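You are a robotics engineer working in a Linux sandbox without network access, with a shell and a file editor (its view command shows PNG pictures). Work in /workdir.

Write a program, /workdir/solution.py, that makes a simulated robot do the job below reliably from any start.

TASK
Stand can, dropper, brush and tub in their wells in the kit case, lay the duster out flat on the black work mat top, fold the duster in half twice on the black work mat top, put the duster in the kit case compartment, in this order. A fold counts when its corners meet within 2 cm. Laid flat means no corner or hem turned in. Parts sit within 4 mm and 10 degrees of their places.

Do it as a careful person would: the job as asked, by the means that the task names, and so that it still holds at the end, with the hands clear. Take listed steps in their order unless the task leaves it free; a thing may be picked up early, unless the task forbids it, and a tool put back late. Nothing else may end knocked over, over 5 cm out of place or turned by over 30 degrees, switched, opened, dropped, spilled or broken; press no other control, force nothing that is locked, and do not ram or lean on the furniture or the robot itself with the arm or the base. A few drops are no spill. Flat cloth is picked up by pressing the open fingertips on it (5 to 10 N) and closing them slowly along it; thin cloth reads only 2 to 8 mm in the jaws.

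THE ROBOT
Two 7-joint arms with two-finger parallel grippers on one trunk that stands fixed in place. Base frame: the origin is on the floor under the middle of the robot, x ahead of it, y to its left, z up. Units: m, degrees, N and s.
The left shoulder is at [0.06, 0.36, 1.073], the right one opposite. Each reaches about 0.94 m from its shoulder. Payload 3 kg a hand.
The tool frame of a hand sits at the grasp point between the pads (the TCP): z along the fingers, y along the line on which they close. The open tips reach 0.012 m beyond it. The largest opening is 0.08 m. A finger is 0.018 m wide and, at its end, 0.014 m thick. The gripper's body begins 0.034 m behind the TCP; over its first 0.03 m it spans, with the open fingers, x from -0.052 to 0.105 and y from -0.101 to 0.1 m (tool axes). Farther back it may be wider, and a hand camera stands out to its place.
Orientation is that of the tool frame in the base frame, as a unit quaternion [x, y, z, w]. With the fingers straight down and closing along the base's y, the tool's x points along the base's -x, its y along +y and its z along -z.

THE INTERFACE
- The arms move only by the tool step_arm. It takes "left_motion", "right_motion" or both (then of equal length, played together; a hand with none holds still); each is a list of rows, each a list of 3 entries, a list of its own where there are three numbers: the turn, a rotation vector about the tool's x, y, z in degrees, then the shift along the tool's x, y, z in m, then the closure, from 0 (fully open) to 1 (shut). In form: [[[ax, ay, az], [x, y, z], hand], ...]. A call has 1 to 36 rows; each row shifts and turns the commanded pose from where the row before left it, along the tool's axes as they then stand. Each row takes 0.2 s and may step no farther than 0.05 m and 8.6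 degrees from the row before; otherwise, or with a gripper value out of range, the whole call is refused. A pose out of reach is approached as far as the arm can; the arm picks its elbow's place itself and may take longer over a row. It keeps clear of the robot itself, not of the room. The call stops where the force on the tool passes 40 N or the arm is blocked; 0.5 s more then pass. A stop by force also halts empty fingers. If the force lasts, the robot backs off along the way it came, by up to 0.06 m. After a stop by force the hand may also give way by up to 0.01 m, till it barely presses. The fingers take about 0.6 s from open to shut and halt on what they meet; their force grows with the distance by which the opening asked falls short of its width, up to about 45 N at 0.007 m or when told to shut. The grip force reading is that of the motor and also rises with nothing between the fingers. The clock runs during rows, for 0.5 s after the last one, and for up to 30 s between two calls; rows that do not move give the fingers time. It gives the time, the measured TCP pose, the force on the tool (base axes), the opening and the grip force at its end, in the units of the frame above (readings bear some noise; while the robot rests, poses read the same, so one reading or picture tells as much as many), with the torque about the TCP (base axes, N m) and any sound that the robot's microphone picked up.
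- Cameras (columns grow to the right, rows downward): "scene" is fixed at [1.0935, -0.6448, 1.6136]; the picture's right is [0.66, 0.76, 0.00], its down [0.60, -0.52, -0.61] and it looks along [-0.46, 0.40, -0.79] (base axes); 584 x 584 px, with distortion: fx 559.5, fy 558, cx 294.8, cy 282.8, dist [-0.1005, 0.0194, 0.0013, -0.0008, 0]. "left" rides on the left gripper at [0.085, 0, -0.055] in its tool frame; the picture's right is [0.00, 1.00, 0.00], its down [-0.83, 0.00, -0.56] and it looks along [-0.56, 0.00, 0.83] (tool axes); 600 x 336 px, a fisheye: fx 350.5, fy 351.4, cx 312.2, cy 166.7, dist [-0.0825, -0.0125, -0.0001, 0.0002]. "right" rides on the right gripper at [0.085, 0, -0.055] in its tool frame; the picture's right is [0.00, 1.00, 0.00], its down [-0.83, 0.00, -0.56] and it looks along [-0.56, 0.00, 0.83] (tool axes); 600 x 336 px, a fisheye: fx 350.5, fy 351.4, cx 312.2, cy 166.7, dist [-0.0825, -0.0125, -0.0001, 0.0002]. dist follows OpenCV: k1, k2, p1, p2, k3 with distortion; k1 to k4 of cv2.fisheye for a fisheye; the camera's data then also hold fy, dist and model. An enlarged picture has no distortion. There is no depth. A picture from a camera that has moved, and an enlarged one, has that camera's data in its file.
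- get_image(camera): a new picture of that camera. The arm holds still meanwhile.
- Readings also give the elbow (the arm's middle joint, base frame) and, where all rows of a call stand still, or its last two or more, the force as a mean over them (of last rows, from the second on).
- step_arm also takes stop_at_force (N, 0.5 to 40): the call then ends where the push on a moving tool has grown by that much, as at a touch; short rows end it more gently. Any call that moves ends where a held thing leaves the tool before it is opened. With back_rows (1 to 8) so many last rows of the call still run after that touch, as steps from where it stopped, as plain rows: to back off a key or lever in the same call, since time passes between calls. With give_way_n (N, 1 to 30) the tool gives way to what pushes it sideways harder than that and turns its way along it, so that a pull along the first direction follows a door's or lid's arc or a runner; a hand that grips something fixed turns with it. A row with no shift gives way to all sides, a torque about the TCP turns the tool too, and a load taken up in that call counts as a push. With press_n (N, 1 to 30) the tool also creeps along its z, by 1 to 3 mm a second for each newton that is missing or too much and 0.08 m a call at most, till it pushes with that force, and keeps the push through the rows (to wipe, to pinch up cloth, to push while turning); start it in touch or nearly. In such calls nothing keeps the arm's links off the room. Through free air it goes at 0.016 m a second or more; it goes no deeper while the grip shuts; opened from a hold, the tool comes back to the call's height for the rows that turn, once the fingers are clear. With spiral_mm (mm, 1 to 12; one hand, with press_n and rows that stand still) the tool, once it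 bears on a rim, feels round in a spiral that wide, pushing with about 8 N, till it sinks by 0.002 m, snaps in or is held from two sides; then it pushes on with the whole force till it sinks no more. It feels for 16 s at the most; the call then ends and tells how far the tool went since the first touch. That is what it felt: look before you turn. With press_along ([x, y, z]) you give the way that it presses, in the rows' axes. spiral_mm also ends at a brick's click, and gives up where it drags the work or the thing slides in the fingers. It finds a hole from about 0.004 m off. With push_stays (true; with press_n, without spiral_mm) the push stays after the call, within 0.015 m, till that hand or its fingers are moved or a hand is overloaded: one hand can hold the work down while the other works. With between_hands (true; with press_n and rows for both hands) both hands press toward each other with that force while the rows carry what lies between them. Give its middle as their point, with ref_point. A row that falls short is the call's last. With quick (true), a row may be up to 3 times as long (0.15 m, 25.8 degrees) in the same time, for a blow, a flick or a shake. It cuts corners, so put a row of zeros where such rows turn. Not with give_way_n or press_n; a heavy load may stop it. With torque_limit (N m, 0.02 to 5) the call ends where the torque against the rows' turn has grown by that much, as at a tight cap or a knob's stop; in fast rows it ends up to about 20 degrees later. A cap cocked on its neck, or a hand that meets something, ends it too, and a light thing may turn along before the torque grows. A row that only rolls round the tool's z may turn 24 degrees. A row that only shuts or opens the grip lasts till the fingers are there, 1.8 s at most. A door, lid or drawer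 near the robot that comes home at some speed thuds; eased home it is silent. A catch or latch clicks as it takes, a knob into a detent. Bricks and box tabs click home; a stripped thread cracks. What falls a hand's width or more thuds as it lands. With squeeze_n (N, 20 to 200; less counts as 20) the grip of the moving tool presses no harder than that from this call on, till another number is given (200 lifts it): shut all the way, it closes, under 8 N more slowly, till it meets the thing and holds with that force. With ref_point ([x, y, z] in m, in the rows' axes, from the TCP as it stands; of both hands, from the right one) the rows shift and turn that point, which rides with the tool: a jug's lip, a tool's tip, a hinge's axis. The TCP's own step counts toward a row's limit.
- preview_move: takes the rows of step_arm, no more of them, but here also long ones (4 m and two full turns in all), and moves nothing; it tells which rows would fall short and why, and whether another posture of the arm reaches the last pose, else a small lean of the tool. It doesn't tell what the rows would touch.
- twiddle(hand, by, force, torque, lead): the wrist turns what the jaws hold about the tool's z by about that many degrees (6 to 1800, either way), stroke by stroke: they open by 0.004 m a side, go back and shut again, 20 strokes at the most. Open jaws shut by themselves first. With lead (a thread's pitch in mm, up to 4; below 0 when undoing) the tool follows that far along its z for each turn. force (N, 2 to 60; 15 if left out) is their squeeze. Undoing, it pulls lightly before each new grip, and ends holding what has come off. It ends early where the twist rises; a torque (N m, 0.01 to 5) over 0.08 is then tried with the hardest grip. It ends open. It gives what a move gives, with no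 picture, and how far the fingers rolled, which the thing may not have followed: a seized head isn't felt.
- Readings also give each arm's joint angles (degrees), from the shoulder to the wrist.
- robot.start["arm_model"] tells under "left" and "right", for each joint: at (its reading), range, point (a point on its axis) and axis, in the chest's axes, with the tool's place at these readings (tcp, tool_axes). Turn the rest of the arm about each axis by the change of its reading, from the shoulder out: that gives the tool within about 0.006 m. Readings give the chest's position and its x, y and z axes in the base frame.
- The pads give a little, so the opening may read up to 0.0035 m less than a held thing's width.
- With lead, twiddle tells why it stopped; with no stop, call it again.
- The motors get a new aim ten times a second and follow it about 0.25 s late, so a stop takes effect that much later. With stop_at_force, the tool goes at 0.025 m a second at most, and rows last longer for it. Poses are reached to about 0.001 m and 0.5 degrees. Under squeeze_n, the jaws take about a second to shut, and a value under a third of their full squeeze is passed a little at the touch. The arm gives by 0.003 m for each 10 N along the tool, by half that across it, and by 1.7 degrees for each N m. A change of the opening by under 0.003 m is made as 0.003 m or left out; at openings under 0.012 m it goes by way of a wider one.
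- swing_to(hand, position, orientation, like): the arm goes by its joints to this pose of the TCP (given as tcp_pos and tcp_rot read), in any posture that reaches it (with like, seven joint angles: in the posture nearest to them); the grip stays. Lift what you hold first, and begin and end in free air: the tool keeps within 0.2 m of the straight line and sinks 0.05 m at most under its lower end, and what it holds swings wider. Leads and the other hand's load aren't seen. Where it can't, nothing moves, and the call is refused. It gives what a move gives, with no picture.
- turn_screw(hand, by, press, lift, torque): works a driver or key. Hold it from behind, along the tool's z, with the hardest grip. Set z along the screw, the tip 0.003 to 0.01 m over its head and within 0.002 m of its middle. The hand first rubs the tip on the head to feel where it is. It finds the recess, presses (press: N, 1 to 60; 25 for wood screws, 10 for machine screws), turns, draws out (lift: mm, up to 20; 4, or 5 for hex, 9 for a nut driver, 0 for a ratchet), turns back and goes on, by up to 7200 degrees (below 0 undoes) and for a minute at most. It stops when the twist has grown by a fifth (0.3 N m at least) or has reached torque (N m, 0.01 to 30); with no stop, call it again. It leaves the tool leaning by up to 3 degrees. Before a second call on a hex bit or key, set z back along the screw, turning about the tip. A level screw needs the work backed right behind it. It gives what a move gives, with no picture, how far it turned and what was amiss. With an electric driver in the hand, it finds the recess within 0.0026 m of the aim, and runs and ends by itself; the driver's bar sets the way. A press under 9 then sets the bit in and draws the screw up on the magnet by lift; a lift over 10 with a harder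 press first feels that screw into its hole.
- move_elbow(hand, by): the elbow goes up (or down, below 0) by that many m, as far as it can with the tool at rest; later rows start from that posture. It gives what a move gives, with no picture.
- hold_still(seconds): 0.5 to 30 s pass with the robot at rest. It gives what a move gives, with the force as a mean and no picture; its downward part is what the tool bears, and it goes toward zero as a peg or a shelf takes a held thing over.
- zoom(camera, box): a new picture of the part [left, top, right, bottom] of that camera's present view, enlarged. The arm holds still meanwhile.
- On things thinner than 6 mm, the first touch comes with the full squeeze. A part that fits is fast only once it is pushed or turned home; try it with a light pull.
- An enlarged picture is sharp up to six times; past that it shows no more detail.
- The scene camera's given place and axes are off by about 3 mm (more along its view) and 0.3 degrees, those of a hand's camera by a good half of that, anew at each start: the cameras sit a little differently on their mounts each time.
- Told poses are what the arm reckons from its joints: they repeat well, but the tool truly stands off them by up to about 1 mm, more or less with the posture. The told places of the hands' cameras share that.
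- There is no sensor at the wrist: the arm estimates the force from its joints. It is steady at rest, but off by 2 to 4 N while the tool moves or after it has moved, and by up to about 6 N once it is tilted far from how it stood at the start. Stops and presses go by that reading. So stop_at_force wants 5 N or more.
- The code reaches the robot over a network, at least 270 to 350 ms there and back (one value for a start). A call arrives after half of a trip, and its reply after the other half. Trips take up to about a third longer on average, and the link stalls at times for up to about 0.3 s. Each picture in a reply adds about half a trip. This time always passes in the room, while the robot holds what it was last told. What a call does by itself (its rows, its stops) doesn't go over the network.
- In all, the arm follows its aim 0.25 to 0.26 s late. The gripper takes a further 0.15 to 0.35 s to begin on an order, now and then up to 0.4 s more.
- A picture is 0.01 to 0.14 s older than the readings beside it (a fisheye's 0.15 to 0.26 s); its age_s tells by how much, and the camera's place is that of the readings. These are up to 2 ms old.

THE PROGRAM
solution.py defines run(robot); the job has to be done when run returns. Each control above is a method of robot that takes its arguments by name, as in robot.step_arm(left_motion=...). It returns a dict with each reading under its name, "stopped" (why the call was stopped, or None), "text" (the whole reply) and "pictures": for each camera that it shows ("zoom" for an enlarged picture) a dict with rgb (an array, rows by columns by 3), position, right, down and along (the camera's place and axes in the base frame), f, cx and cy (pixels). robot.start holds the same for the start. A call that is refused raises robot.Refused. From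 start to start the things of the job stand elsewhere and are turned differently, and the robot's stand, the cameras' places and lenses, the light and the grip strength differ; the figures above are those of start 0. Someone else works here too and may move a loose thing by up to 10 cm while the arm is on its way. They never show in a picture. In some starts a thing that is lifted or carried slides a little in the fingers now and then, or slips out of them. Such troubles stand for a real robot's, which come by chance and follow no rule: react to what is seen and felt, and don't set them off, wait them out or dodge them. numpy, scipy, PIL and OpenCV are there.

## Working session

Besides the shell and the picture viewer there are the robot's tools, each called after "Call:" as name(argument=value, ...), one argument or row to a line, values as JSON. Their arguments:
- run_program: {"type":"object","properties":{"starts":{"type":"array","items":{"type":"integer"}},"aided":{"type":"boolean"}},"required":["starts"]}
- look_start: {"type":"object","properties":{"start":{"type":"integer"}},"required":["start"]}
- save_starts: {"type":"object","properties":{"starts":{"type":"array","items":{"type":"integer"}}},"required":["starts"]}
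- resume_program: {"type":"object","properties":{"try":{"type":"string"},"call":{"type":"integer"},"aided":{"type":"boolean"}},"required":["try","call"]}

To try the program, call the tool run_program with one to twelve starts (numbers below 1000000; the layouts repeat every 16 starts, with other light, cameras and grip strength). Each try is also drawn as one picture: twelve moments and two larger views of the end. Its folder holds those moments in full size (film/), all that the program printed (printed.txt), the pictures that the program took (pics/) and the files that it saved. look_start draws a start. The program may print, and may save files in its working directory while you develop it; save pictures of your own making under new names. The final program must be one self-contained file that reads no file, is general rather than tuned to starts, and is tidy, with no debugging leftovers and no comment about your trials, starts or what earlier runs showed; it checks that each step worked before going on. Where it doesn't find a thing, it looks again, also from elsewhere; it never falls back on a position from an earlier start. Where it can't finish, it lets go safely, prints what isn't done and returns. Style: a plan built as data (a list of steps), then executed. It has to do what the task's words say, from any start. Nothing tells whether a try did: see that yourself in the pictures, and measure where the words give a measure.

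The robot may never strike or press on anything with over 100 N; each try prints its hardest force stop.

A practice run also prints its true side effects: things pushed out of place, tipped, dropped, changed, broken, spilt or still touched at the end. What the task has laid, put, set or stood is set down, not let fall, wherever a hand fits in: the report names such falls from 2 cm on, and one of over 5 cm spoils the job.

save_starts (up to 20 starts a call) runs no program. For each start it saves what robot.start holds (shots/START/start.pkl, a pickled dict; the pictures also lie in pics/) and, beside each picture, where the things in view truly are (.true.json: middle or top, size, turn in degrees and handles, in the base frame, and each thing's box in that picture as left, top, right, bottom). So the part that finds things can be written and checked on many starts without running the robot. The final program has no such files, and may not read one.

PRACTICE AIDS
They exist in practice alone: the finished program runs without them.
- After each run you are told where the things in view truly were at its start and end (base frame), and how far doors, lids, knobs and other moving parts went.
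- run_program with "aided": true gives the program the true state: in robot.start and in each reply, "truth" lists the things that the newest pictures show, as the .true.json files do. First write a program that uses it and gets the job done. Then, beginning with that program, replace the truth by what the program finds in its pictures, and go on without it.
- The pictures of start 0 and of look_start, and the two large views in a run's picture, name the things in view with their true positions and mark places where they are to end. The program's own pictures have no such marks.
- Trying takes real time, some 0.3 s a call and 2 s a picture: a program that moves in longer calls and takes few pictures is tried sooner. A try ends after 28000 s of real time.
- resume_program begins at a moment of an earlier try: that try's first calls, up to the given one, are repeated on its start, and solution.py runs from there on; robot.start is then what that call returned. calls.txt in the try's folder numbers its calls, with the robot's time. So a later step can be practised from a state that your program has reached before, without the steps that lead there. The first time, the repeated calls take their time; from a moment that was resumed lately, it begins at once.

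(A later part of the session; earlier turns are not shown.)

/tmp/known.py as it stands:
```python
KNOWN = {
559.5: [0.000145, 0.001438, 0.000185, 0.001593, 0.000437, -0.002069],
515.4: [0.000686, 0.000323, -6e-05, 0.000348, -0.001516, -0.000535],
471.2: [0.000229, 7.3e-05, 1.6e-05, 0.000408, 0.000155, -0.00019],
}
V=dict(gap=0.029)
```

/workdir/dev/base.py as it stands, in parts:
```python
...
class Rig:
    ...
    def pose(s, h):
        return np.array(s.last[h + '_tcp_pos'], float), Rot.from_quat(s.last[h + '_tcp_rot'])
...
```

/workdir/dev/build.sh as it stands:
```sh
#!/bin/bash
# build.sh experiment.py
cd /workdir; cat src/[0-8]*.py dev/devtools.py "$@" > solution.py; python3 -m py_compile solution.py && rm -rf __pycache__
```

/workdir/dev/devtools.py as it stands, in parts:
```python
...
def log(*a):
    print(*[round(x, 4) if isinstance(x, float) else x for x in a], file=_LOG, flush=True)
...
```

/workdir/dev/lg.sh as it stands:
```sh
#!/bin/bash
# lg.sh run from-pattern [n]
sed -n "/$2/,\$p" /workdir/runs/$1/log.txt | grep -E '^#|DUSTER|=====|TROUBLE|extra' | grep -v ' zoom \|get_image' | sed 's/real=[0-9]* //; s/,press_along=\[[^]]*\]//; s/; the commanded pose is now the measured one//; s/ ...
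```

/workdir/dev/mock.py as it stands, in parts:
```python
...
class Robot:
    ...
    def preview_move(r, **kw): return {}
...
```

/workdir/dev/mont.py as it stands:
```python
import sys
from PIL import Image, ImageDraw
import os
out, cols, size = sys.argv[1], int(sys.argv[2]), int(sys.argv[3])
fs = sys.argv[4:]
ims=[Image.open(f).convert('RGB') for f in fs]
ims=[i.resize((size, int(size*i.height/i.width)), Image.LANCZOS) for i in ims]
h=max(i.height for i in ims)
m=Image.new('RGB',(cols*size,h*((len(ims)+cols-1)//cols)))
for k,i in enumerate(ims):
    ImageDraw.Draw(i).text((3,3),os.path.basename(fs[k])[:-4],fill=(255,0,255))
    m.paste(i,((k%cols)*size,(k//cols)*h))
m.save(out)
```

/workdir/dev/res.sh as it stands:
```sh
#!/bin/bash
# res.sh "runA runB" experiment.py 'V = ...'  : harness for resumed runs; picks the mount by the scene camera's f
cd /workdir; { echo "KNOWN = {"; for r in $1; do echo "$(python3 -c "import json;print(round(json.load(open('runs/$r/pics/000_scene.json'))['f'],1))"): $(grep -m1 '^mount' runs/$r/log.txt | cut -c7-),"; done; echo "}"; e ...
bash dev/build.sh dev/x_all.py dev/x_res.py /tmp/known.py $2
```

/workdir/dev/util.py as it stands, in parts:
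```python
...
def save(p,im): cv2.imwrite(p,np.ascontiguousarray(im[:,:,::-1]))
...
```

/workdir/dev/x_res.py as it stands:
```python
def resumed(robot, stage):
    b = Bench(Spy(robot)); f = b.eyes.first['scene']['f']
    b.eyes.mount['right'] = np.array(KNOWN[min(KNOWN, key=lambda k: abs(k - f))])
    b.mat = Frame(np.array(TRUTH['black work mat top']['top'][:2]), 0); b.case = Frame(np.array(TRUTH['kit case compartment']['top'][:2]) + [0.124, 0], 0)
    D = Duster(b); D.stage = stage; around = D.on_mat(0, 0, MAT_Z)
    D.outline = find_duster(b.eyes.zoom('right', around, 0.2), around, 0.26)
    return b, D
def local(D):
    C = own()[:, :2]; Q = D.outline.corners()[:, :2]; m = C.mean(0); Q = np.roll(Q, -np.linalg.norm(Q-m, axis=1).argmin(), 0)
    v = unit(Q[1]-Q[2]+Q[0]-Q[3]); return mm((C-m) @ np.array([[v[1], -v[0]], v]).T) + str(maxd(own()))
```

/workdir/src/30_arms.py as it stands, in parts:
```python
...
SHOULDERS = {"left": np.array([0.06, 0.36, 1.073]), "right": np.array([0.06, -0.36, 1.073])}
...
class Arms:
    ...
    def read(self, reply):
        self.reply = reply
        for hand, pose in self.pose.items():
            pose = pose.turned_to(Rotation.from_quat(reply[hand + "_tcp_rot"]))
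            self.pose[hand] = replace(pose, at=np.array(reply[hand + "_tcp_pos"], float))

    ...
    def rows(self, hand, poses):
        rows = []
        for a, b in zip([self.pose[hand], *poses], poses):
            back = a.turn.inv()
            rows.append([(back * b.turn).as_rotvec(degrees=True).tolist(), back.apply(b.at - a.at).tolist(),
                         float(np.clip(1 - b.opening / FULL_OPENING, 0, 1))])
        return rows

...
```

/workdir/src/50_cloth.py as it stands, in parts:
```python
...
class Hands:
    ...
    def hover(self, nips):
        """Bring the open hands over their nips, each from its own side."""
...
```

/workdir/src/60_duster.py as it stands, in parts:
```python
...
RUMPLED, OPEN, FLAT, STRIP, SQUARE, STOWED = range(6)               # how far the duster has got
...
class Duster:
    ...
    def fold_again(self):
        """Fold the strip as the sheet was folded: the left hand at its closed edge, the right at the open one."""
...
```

View /tmp/m.png

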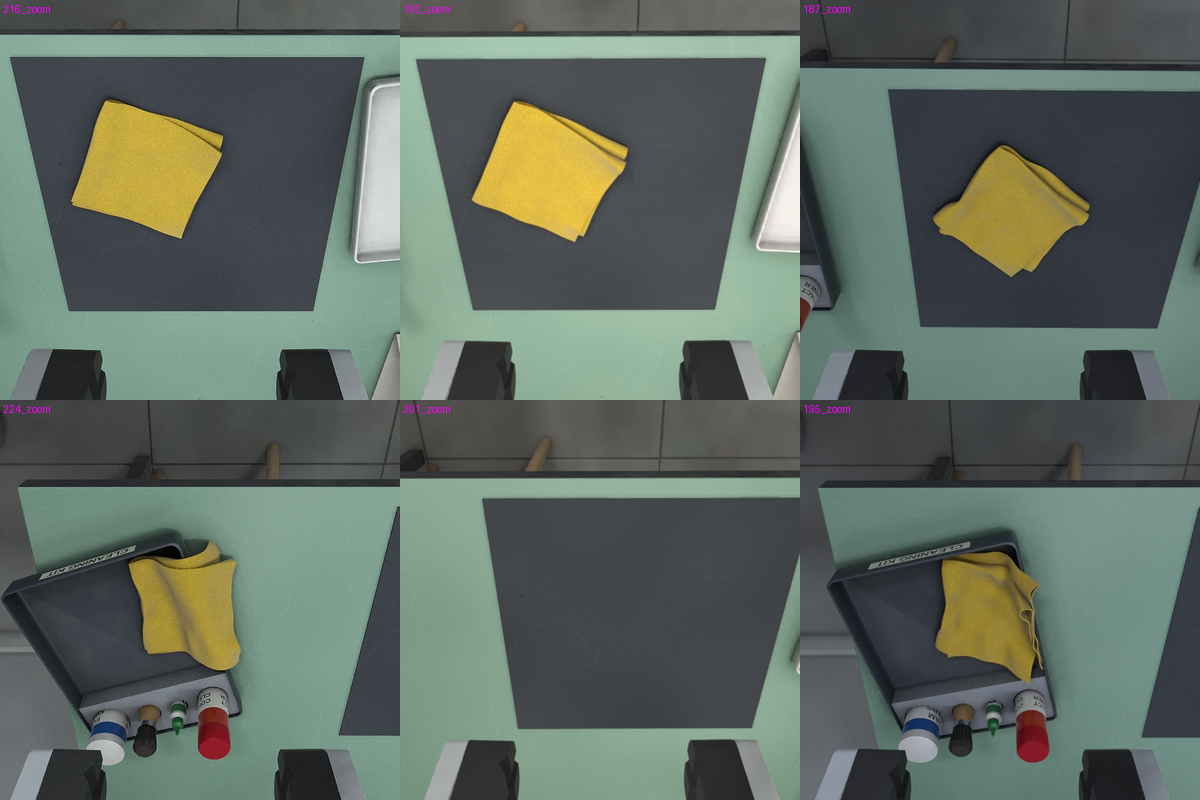

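```bash
cd /workdir && cat > dev/jp.py <<'E'
"""jp.py run from to [cols size]: montage of the pictures on which the duster was judged"""
import sys,glob,re,subprocess
run=sys.argv[1]; L=open(f'/workdir/runs/{run}/log.txt').read().splitlines(); P=sorted(glob.glob(f'/workdir/runs/{run}/pics/*_zoom.png')); k=-1; fs=[]; T=[]
for l in L:
    if re.match(r'#\d+ zoom',l): k+=1
    if 'JUDGE' in l: fs.append(P[k]); T.append(' '.join(l.split()[1:5]))
a,b=int(sys.argv[2]),int(sys.argv[3]); print(*T[a:b],sep=' | ')
if len(sys.argv)>4: subprocess.run(['python3','/workdir/dev/mont.py','/tmp/m.png',sys.argv[4],sys.argv[5],*fs[a:b]])
else: print(*fs[a:b],file=open('/tmp/fs','a'))
E
rm -f /tmp/fs; python3 dev/jp.py 041_start10 0 8; python3 dev/jp.py 041_start1 0 8; python3 dev/mont.py /tmp/m.png 4 330 $(cat /tmp/fs); for s in 5 6 7 9 11 12 14 15; do python3 dev/jp.py 041_start$s 0 4; done;  bash dev/lg.sh 041_start1 '===== fold the duster once' 4 | cut -c1-200 | tail -n +2
```

```text
1 1 0.8 96 | 1 1 0.939 99 | 2 1 0.943 102 | 2 1 0.938 99 | 0 0 0.937 103 | 1 1 0.843 94 | 1 1 0.952 120 | 2 1 0.99 120
1 1 0.79 96 | 1 1 0.988 99 | 2 1 0.992 94 | 2 1 0.992 98 | 0 0 0.989 99 | 1 1 0.824 96 | 1 1 0.982 94 | 2 2 0.99 96
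1 1 0.793 93 | 1 1 0.953 94 | 2 2 0.986 94 | 3 3 0.494 101
1 1 0.771 109 | 1 1 0.946 94 | 2 2 0.985 96 | 3 3 0.493 103
1 1 0.799 93 | 1 1 0.964 95 | 2 2 0.993 95 | 3 3 0.5 104
1 1 0.801 92 | 1 1 0.978 96 | 2 2 0.985 97 | 3 3 0.493 102
1 1 0.812 94 | 1 1 0.982 95 | 2 2 0.985 95 | 3 3 0.496 103
1 1 0.779 93 | 1 1 0.986 96 | 2 2 0.993 93 | 3 3 0.497 107
1 1 0.789 103 | 1 1 1.003 97 | 2 2 1.009 96 | 3 3 0.506 106
1 1 0.807 94 | 1 1 0.995 96 | 2 2 0.999 94 | 3 3 0.502 100
#186 t=41.1 l18,r18   | l [.7432,-.0228,.7807] F[.2,-1.5,-.9] w.041 g.1 | r [.7434,-.2507,.7799] F[-.5,.8,-.2] w.0403 g.0
#187 t=411.8 l4,r4,stop_at_force=7   | l [.7418,-.0243,.7587] F[-1.0,-2.2,-.6] w.041 g.6 | r [.7451,-.2498,.7569] F[-.1,.3,1.7] w.0403 g.1
#188 t=421.3 l14,r14,press_n=7   | l [.742,-.0248,.7571] F[-2.2,-.9,7.6] w.0 g2.8 | r [.746,-.2502,.7559] F[-1.0,-.7,7.2] w.0022 g33.8
```

View /tmp/m.png

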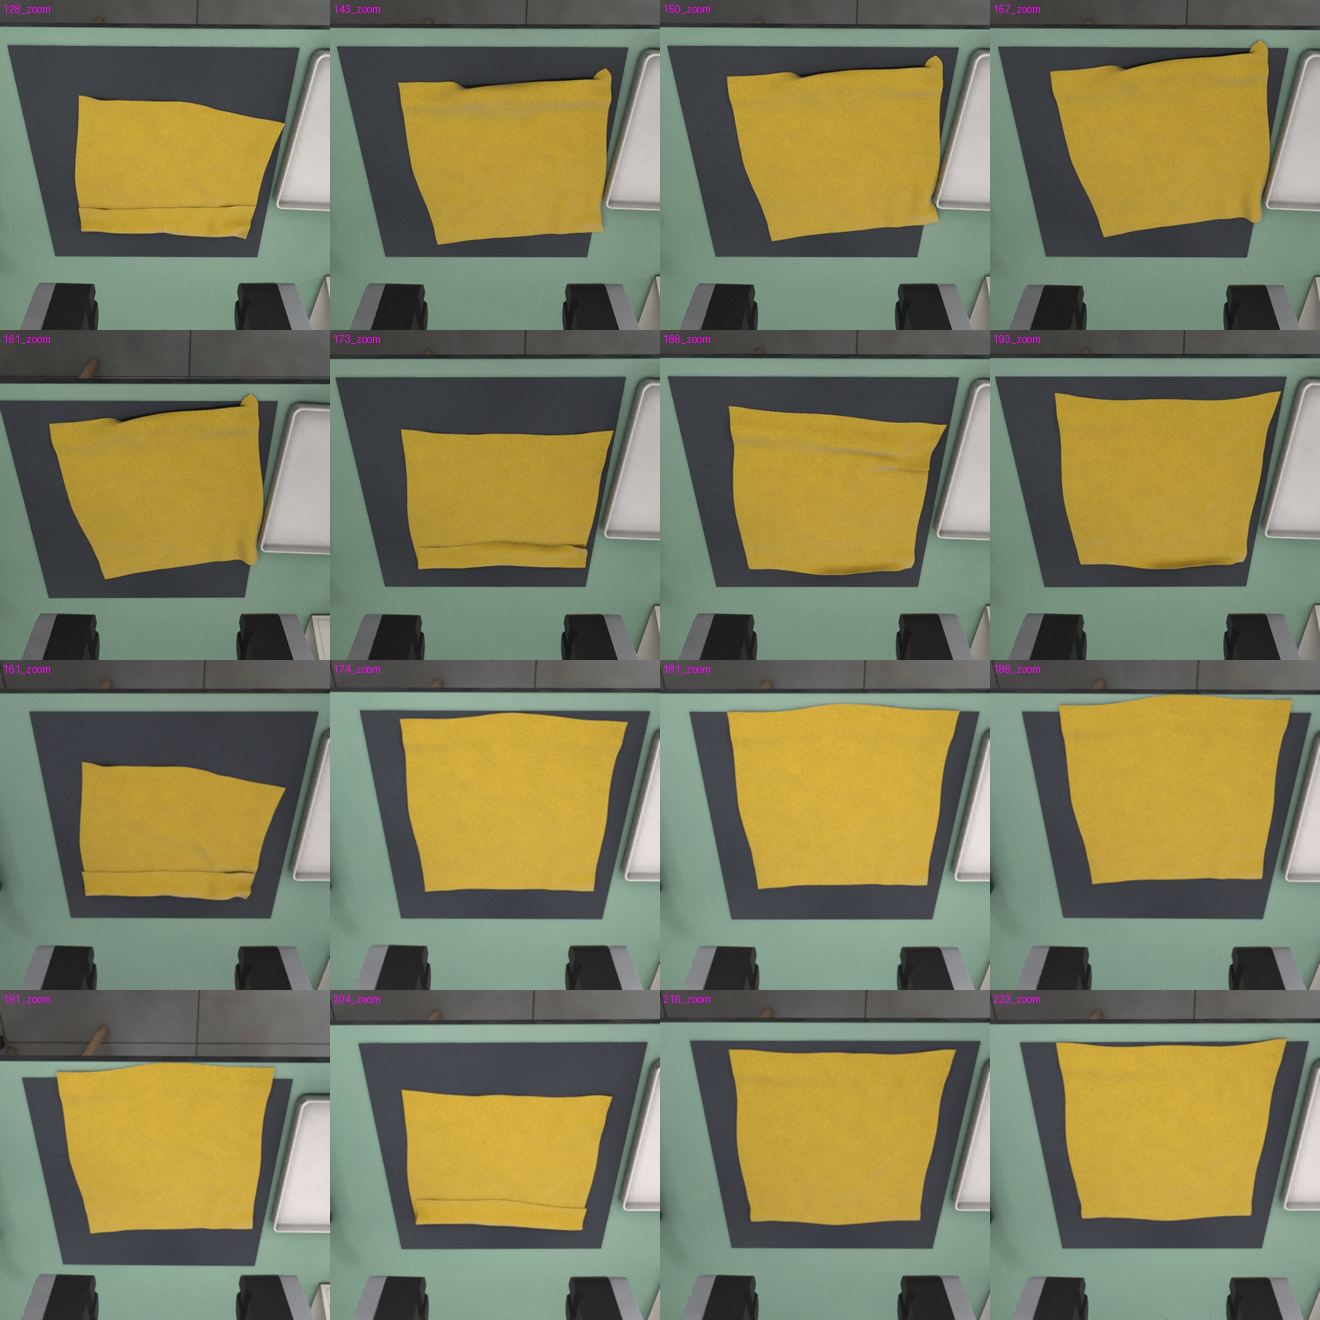

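```bash
cd /workdir && rm -f /tmp/fs; python3 dev/jp.py 041_start10 8 30; python3 - <<'E'
from PIL import Image
fs=open('/tmp/fs').read().split(); P='runs/041_start10/pics/'
sel=[(P+'143_zoom.png',(400,80,560,240)),(P+'173_zoom.png',(370,340,530,500)),(P+'193_zoom.png',(340,330,500,490))]
m=Image.new('RGB',(1320,660))
for i,(f,b) in enumerate(sel): m.paste(Image.open(f).crop(b).resize((330,330),Image.LANCZOS),(330*i,0))
for i,f in enumerate([fs[2],fs[4],fs[7],fs[9],fs[14]]): m.paste(Image.open(f).resize((330,330),Image.LANCZOS),(330*((i+3)%4),330*((i+3)//4)))
m.save('/tmp/m.png')
E
bash dev/lg.sh 041_start10 '===== lay the duster flat' 8 | cut -c1-190 | tail -n +3;  bash dev/lg.sh 041_start14 '===== fold the duster again' 3 | cut -c1-400 | tail -n +2
```

```text
2 1 0.993 118 | 0 0 0.994 121 | 1 1 0.848 99 | 1 1 0.926 104 | 2 1 0.932 99 | 2 1 0.927 99 | 0 0 0.925 99 | 1 1 0.813 98 | 1 1 0.91 101 | 2 1 0.958 100 | 2 1 0.974 97 | 0 0 0.975 101 | 1 1 0.8 129 | 1 1 0.789 112 | 0 0 0.788 109 | 0 0 0.803 100 | 0 0 0.815 95 | 0 0 0.817 96
#104 t=215.2 l4,r4,stop_at_force=7   | l [.6835,.0038,.7567] F[-1.8,.2,1.2] w.0403 g.1 | r [.6507,-.2304,.7579] F[-.9,-.2,.2] w.0397 g.0
#105 t=218.9 l14,r14,press_n=7   | l [.703,.0004,.7558] F[-3.3,-.1,7.4] w.0027 g14.4 | r [.6718,-.2322,.7564] F[-3.1,-.7,6.9] w.0027 g8.6
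#106 t=222.3 r8   | r [.6717,-.2322,.7566] F[.3,-1.0,.1] w.0025 g23.0
#107 t=225.3 l11,r11   | l [.7041,.0,.9992] F[-1.3,.9,.9] w.0025 g14.1 | r [.6712,-.2328,.9975] F[-.3,.5,-.5] w.0025 g23.4
#108 t=229.0 l9,r9   | l [.8799,-.0,1.006] F[-1.5,.0,1.3] w.0025 g14.2 | r [.8842,-.2348,1.0076] F[-1.0,-.7,-.4] w.0025 g23.1
#109 t=233.6 l18,r18   | l [.6485,-.0001,.7668] F[-.1,.1,.7] w.0025 g14.3 | r [.6477,-.2353,.7679] F[-.7,.4,-.4] w.0025 g23.3
#135 t=301.4 l27,r27   | l [.6051,-.1093,.9209] F[.7,.2,-1.8] w.0583 g.1 | r [.774,-.1616,.8939] F[1.2,1.1,-.4] w.0592 g.0
    extra {'left hand out of reach,approached as far as the arm can': 'row 24 (row 24: the arm would meet the other arm; short by .03 m and .0 degrees)'}
```

View /tmp/m.png

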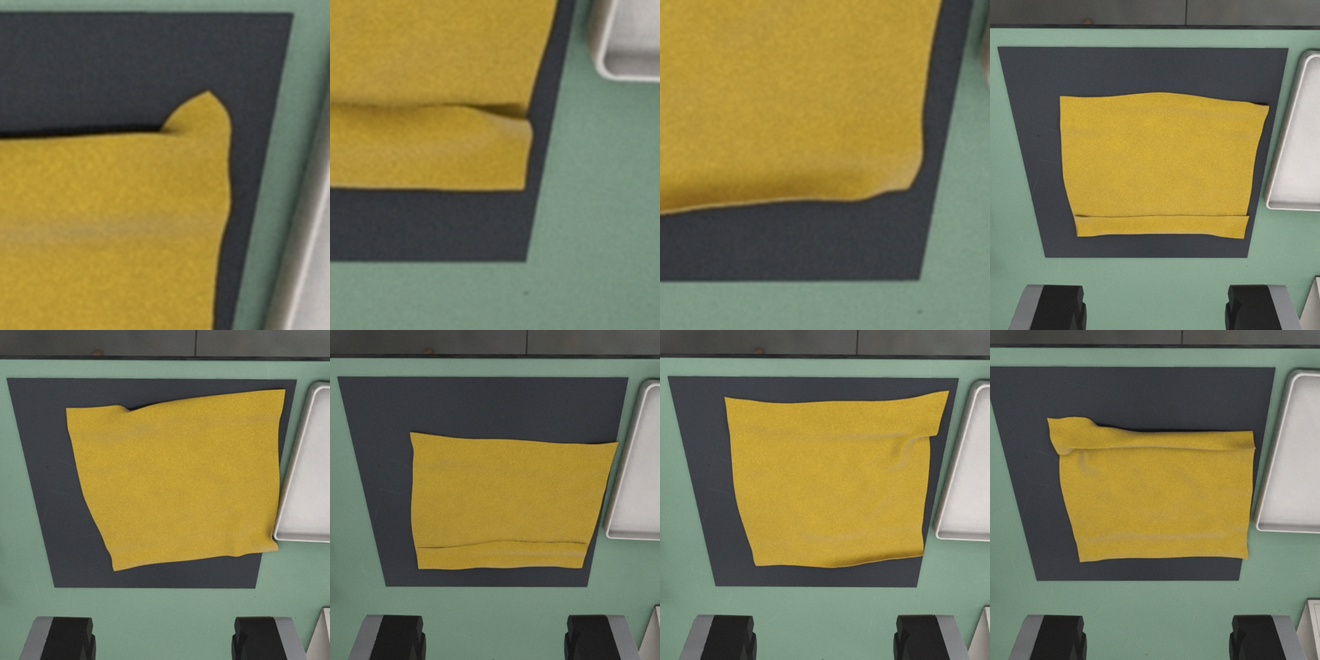

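```bash
cd /workdir && cat > dev/t_f2.py <<'E'
import sys,json,glob,numpy as np
def mm(v): return str((np.array(v)*1000).round().astype(int).tolist()).replace(' ', '')
for d in sorted(sum([glob.glob(f'/workdir/runs/{r}_*') for r in sys.argv[1:]],[])):
    R=[json.loads(l[4:]) for l in open(d+'/log.txt') if l.startswith('REC')]
    for a,b,c in zip(R,R[1:],R[2:]):
        if b['tag']=='lift' and 'again' in b['stage']:
            C0,C1,C2=(np.array(r['C'])[:,:2] for r in (a,b,c)); Q=np.array(a['Q'])[:,:2]; L,Rr=np.array(b['left'])[:2],np.array(b['right'])[:2]
            u=(Rr-L)/np.linalg.norm(Rr-L); v=(C0[0]+C0[3]-C0[1]-C0[2]); v/=np.linalg.norm(v)
            print(d[14:].replace('_start','/'),'before',mm((C0-Rr)@v),'left',mm((L-Rr)@v),'lift',mm((C1-Rr)@v),'w',mm(np.array(b['w'])*10),'after',round(max(np.linalg.norm(p-q) for p in C2 for q in C2)*1000))
E
python3 dev/t_f2.py 038 041
cat > dev/x_e1.py <<'E'
def run(robot):
    b, D = resumed(robot, STRIP); A = b.arms
    def show(tag): print(tag, *[f"{h[0]} {np.round(A.reply[h+'_elbow'], 2).tolist()} {np.round(A.reply[h+'_joint angles']).astype(int).tolist()} z{A.pose[h].at[2]:.2f}".replace(', ', ',') for h in SHOULDERS])
    show('look')
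    def pinch(nips, **k):
        D.hands.leeway = k['leeway']
        try: D.hands.hover(nips)
        except Trouble: pass
        show('hover')
        for hand, by in (('right', 0.1), ('right', -0.06), ('left', 0.1)):
            A.read(robot.move_elbow(hand=hand, by=by)); show(f'{hand}{by}')
            r = robot.preview_move(**{h + '_motion': A.rows(h, [nips[h]]) for h in nips}); print([str(v)[:70] for k, v in r.items() if 'fall short' in k])
        raise SystemExit
    D.hands.pinch = pinch
    try: D.fold_again()
    except SystemExit: pass
E
bash dev/res.sh "041_start14" dev/x_e1.py ""; grep -m1 '===== fold the duster again' runs/041_start14/log.txt
```

```text
038/0 before [137,-132,-132,138] left -3 lift [97,-93,-92,97] w [32,42] after 14
038/2 before [134,-135,-133,135] left -2 lift [95,-95,-93,96] w [38,48] after 11
038/3 before [133,-137,-135,135] left -2 lift [95,-93,-90,98] w [35,48] after 12
041/11 before [134,-135,-134,136] left -3 lift [95,-93,-91,96] w [38,41] after 13
041/12 before [129,-141,-136,133] left -7 lift [95,-95,-93,96] w [36,39] after 38
041/15 before [133,-135,-134,134] left -1 lift [97,-94,-93,96] w [36,40] after 13
041/5 before [134,-135,-134,136] left -2 lift [94,-93,-93,96] w [36,54] after 12
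041/6 before [133,-136,-133,136] left -4 lift [94,-95,-94,95] w [36,45] after 13
041/7 before [131,-138,-134,134] left -2 lift [94,-97,-94,97] w [36,40] after 25
041/9 before [140,-128,-127,134] left -1 lift [101,-91,-92,97] w [38,40] after 16
===== fold the duster again call 134
```

Call:
resume_program(
  try="041_start14",
  call=134,
  aided=true,
)

```text
start 14: the program ran to its end; ended at 309 s after 11 calls; force stops 0; side effects: none; picture: runs/042_start14/film.png
truly, at the start (base frame, m): spray can middle [0.806, -0.336, 0.794], turned -51.0 degrees; oil dropper middle [0.632, -0.258, 0.779], turned -163.0 degrees; dusting brush middle [0.631, -0.375, 0.785], turned -118.0 degrees; swab tub middle [0.736, -0.351, 0.779], turned -96.0 degrees; duster middle [0.667, 0.153, 0.756], its own corners [[0.584, 0.246, 0.746], [0.562, 0.064, 0.745], [0.772, 0.061, 0.745], [0.777, 0.242, 0.745]], 53% lying open; black work mat top top [0.73, -0.145, 0.742], turned -90.0 degrees; kit case compartment top [0.675, -0.517, 0.744], turned -90.0 degrees; rag dish middle [0.669, 0.153, 0.751], turned -91.0 degrees; new battery middle [0.62, 0.288, 0.771], turned -82.0 degrees
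truly, at the end (base frame, m): spray can middle [0.801, -0.444, 0.798], turned -50.0 degrees; oil dropper middle [0.8, -0.49, 0.781], turned -83.0 degrees; dusting brush middle [0.799, -0.532, 0.789], turned -89.0 degrees; swab tub middle [0.799, -0.585, 0.783], turned -47.0 degrees; duster middle [0.693, -0.141, 0.744], its own corners [[0.8, -0.03, 0.743], [0.712, -0.286, 0.745], [0.708, -0.287, 0.743], [0.793, -0.032, 0.743]], 53% lying open; black work mat top top [0.73, -0.145, 0.742], turned -90.0 degrees; kit case compartment top [0.675, -0.517, 0.744], turned -90.0 degrees; rag dish middle [0.67, 0.153, 0.751], turned -91.0 degrees; kit case middle [0.71, -0.517, 0.757], turned -90.0 degrees; new battery middle [0.62, 0.288, 0.771], turned -82.0 degrees
look l [0.11,0.36,1.4] [42,-6,-28,140,-4,46,-74] z0.98 r [0.13,-0.4,1.39] [-89,14,118,117,-13,70,34] z1.13
hover l [0.2,0.15,1.29] [65,36,-25,104,10,22,20] z0.91 r [0.35,-0.23,1.17] [-147,-61,142,58,41,83,-162] z0.89
right0.1 l [0.2,0.15,1.29] [65,36,-25,104,10,21,20] z0.91 r [0.35,-0.24,1.18] [-150,-59,149,58,35,82,-160] z0.89
['row 1 (row 1: the arm would meet the other arm; short by 0.098 m and 0']
right-0.06 l [0.2,0.15,1.29] [65,36,-25,104,10,22,20] z0.91 r [0.34,-0.24,1.17] [-148,-60,144,58,40,83,-162] z0.89
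['row 1 (row 1: the arm would meet the other arm; short by 0.146 m and 0']
left0.1 l [0.21,0.17,1.29] [57,34,-17,104,-2,21,28] z0.91 r [0.34,-0.24,1.17] [-148,-60,144,58,40,83,-162] z0.89
['row 1 (row 1: the arm would meet the other arm; short by 0.146 m and 0']
```

```bash
cd /workdir; ls; wc -l src/*.py; cat dev/build.sh; cat dev/res.sh; ls dev
```

```text
dev
pics
runs
shots
solution.py
src
start0
   73 src/00_head.py
   70 src/10_view.py
  287 src/20_find.py
   60 src/25_outline.py
  206 src/30_arms.py
  411 src/40_parts.py
  180 src/50_cloth.py
  218 src/60_duster.py
   60 src/80_plan.py
 1565 total
#!/bin/bash
# build.sh experiment.py
cd /workdir; cat src/[0-8]*.py dev/devtools.py "$@" > solution.py; python3 -m py_compile solution.py && rm -rf __pycache__
#!/bin/bash
# res.sh "runA runB" experiment.py 'V = ...'  : harness for resumed runs; picks the mount by the scene camera's f
cd /workdir; { echo "KNOWN = {"; for r in $1; do echo "$(python3 -c "import json;print(round(json.load(open('runs/$r/pics/000_scene.json'))['f'],1))"): $(grep -m1 '^mount' runs/$r/log.txt | cut -c7-),"; done; echo "}"; echo "$3"; } > /tmp/known.py
bash dev/build.sh dev/x_all.py dev/x_res.py /tmp/known.py $2
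base.py
build.sh
devtools.py
jp.py
lg.sh
lib.py
mock.py
mock2.py
mont.py
res.sh
show.sh
t_case.py
t_chk.py
t_col.py
t_dish.py
t_f2.py
t_fall.py
t_find.py
t_hand.py
t_out.py
t_plan.py
t_plan2.py
t_prof.py
t_q2.py
t_rec.py
t_rings.py
t_st.py
t_wells.py
tops.py
util.py
x_all.py
x_c1.py
x_c2.py
x_c3.py
x_c4.py
x_c5.py
x_c6.py
x_e1.py
x_f2.py
x_f3.py
x_l1.py
x_m1.py
x_m2.py
x_p2.py
x_parts.py
x_pv.py
x_q1.py
x_q2.py
x_r1.py
x_r2.py
x_res.py
x_s1.py
x_strip.py
x_w1.py
x_w2.py
xlib.py
```

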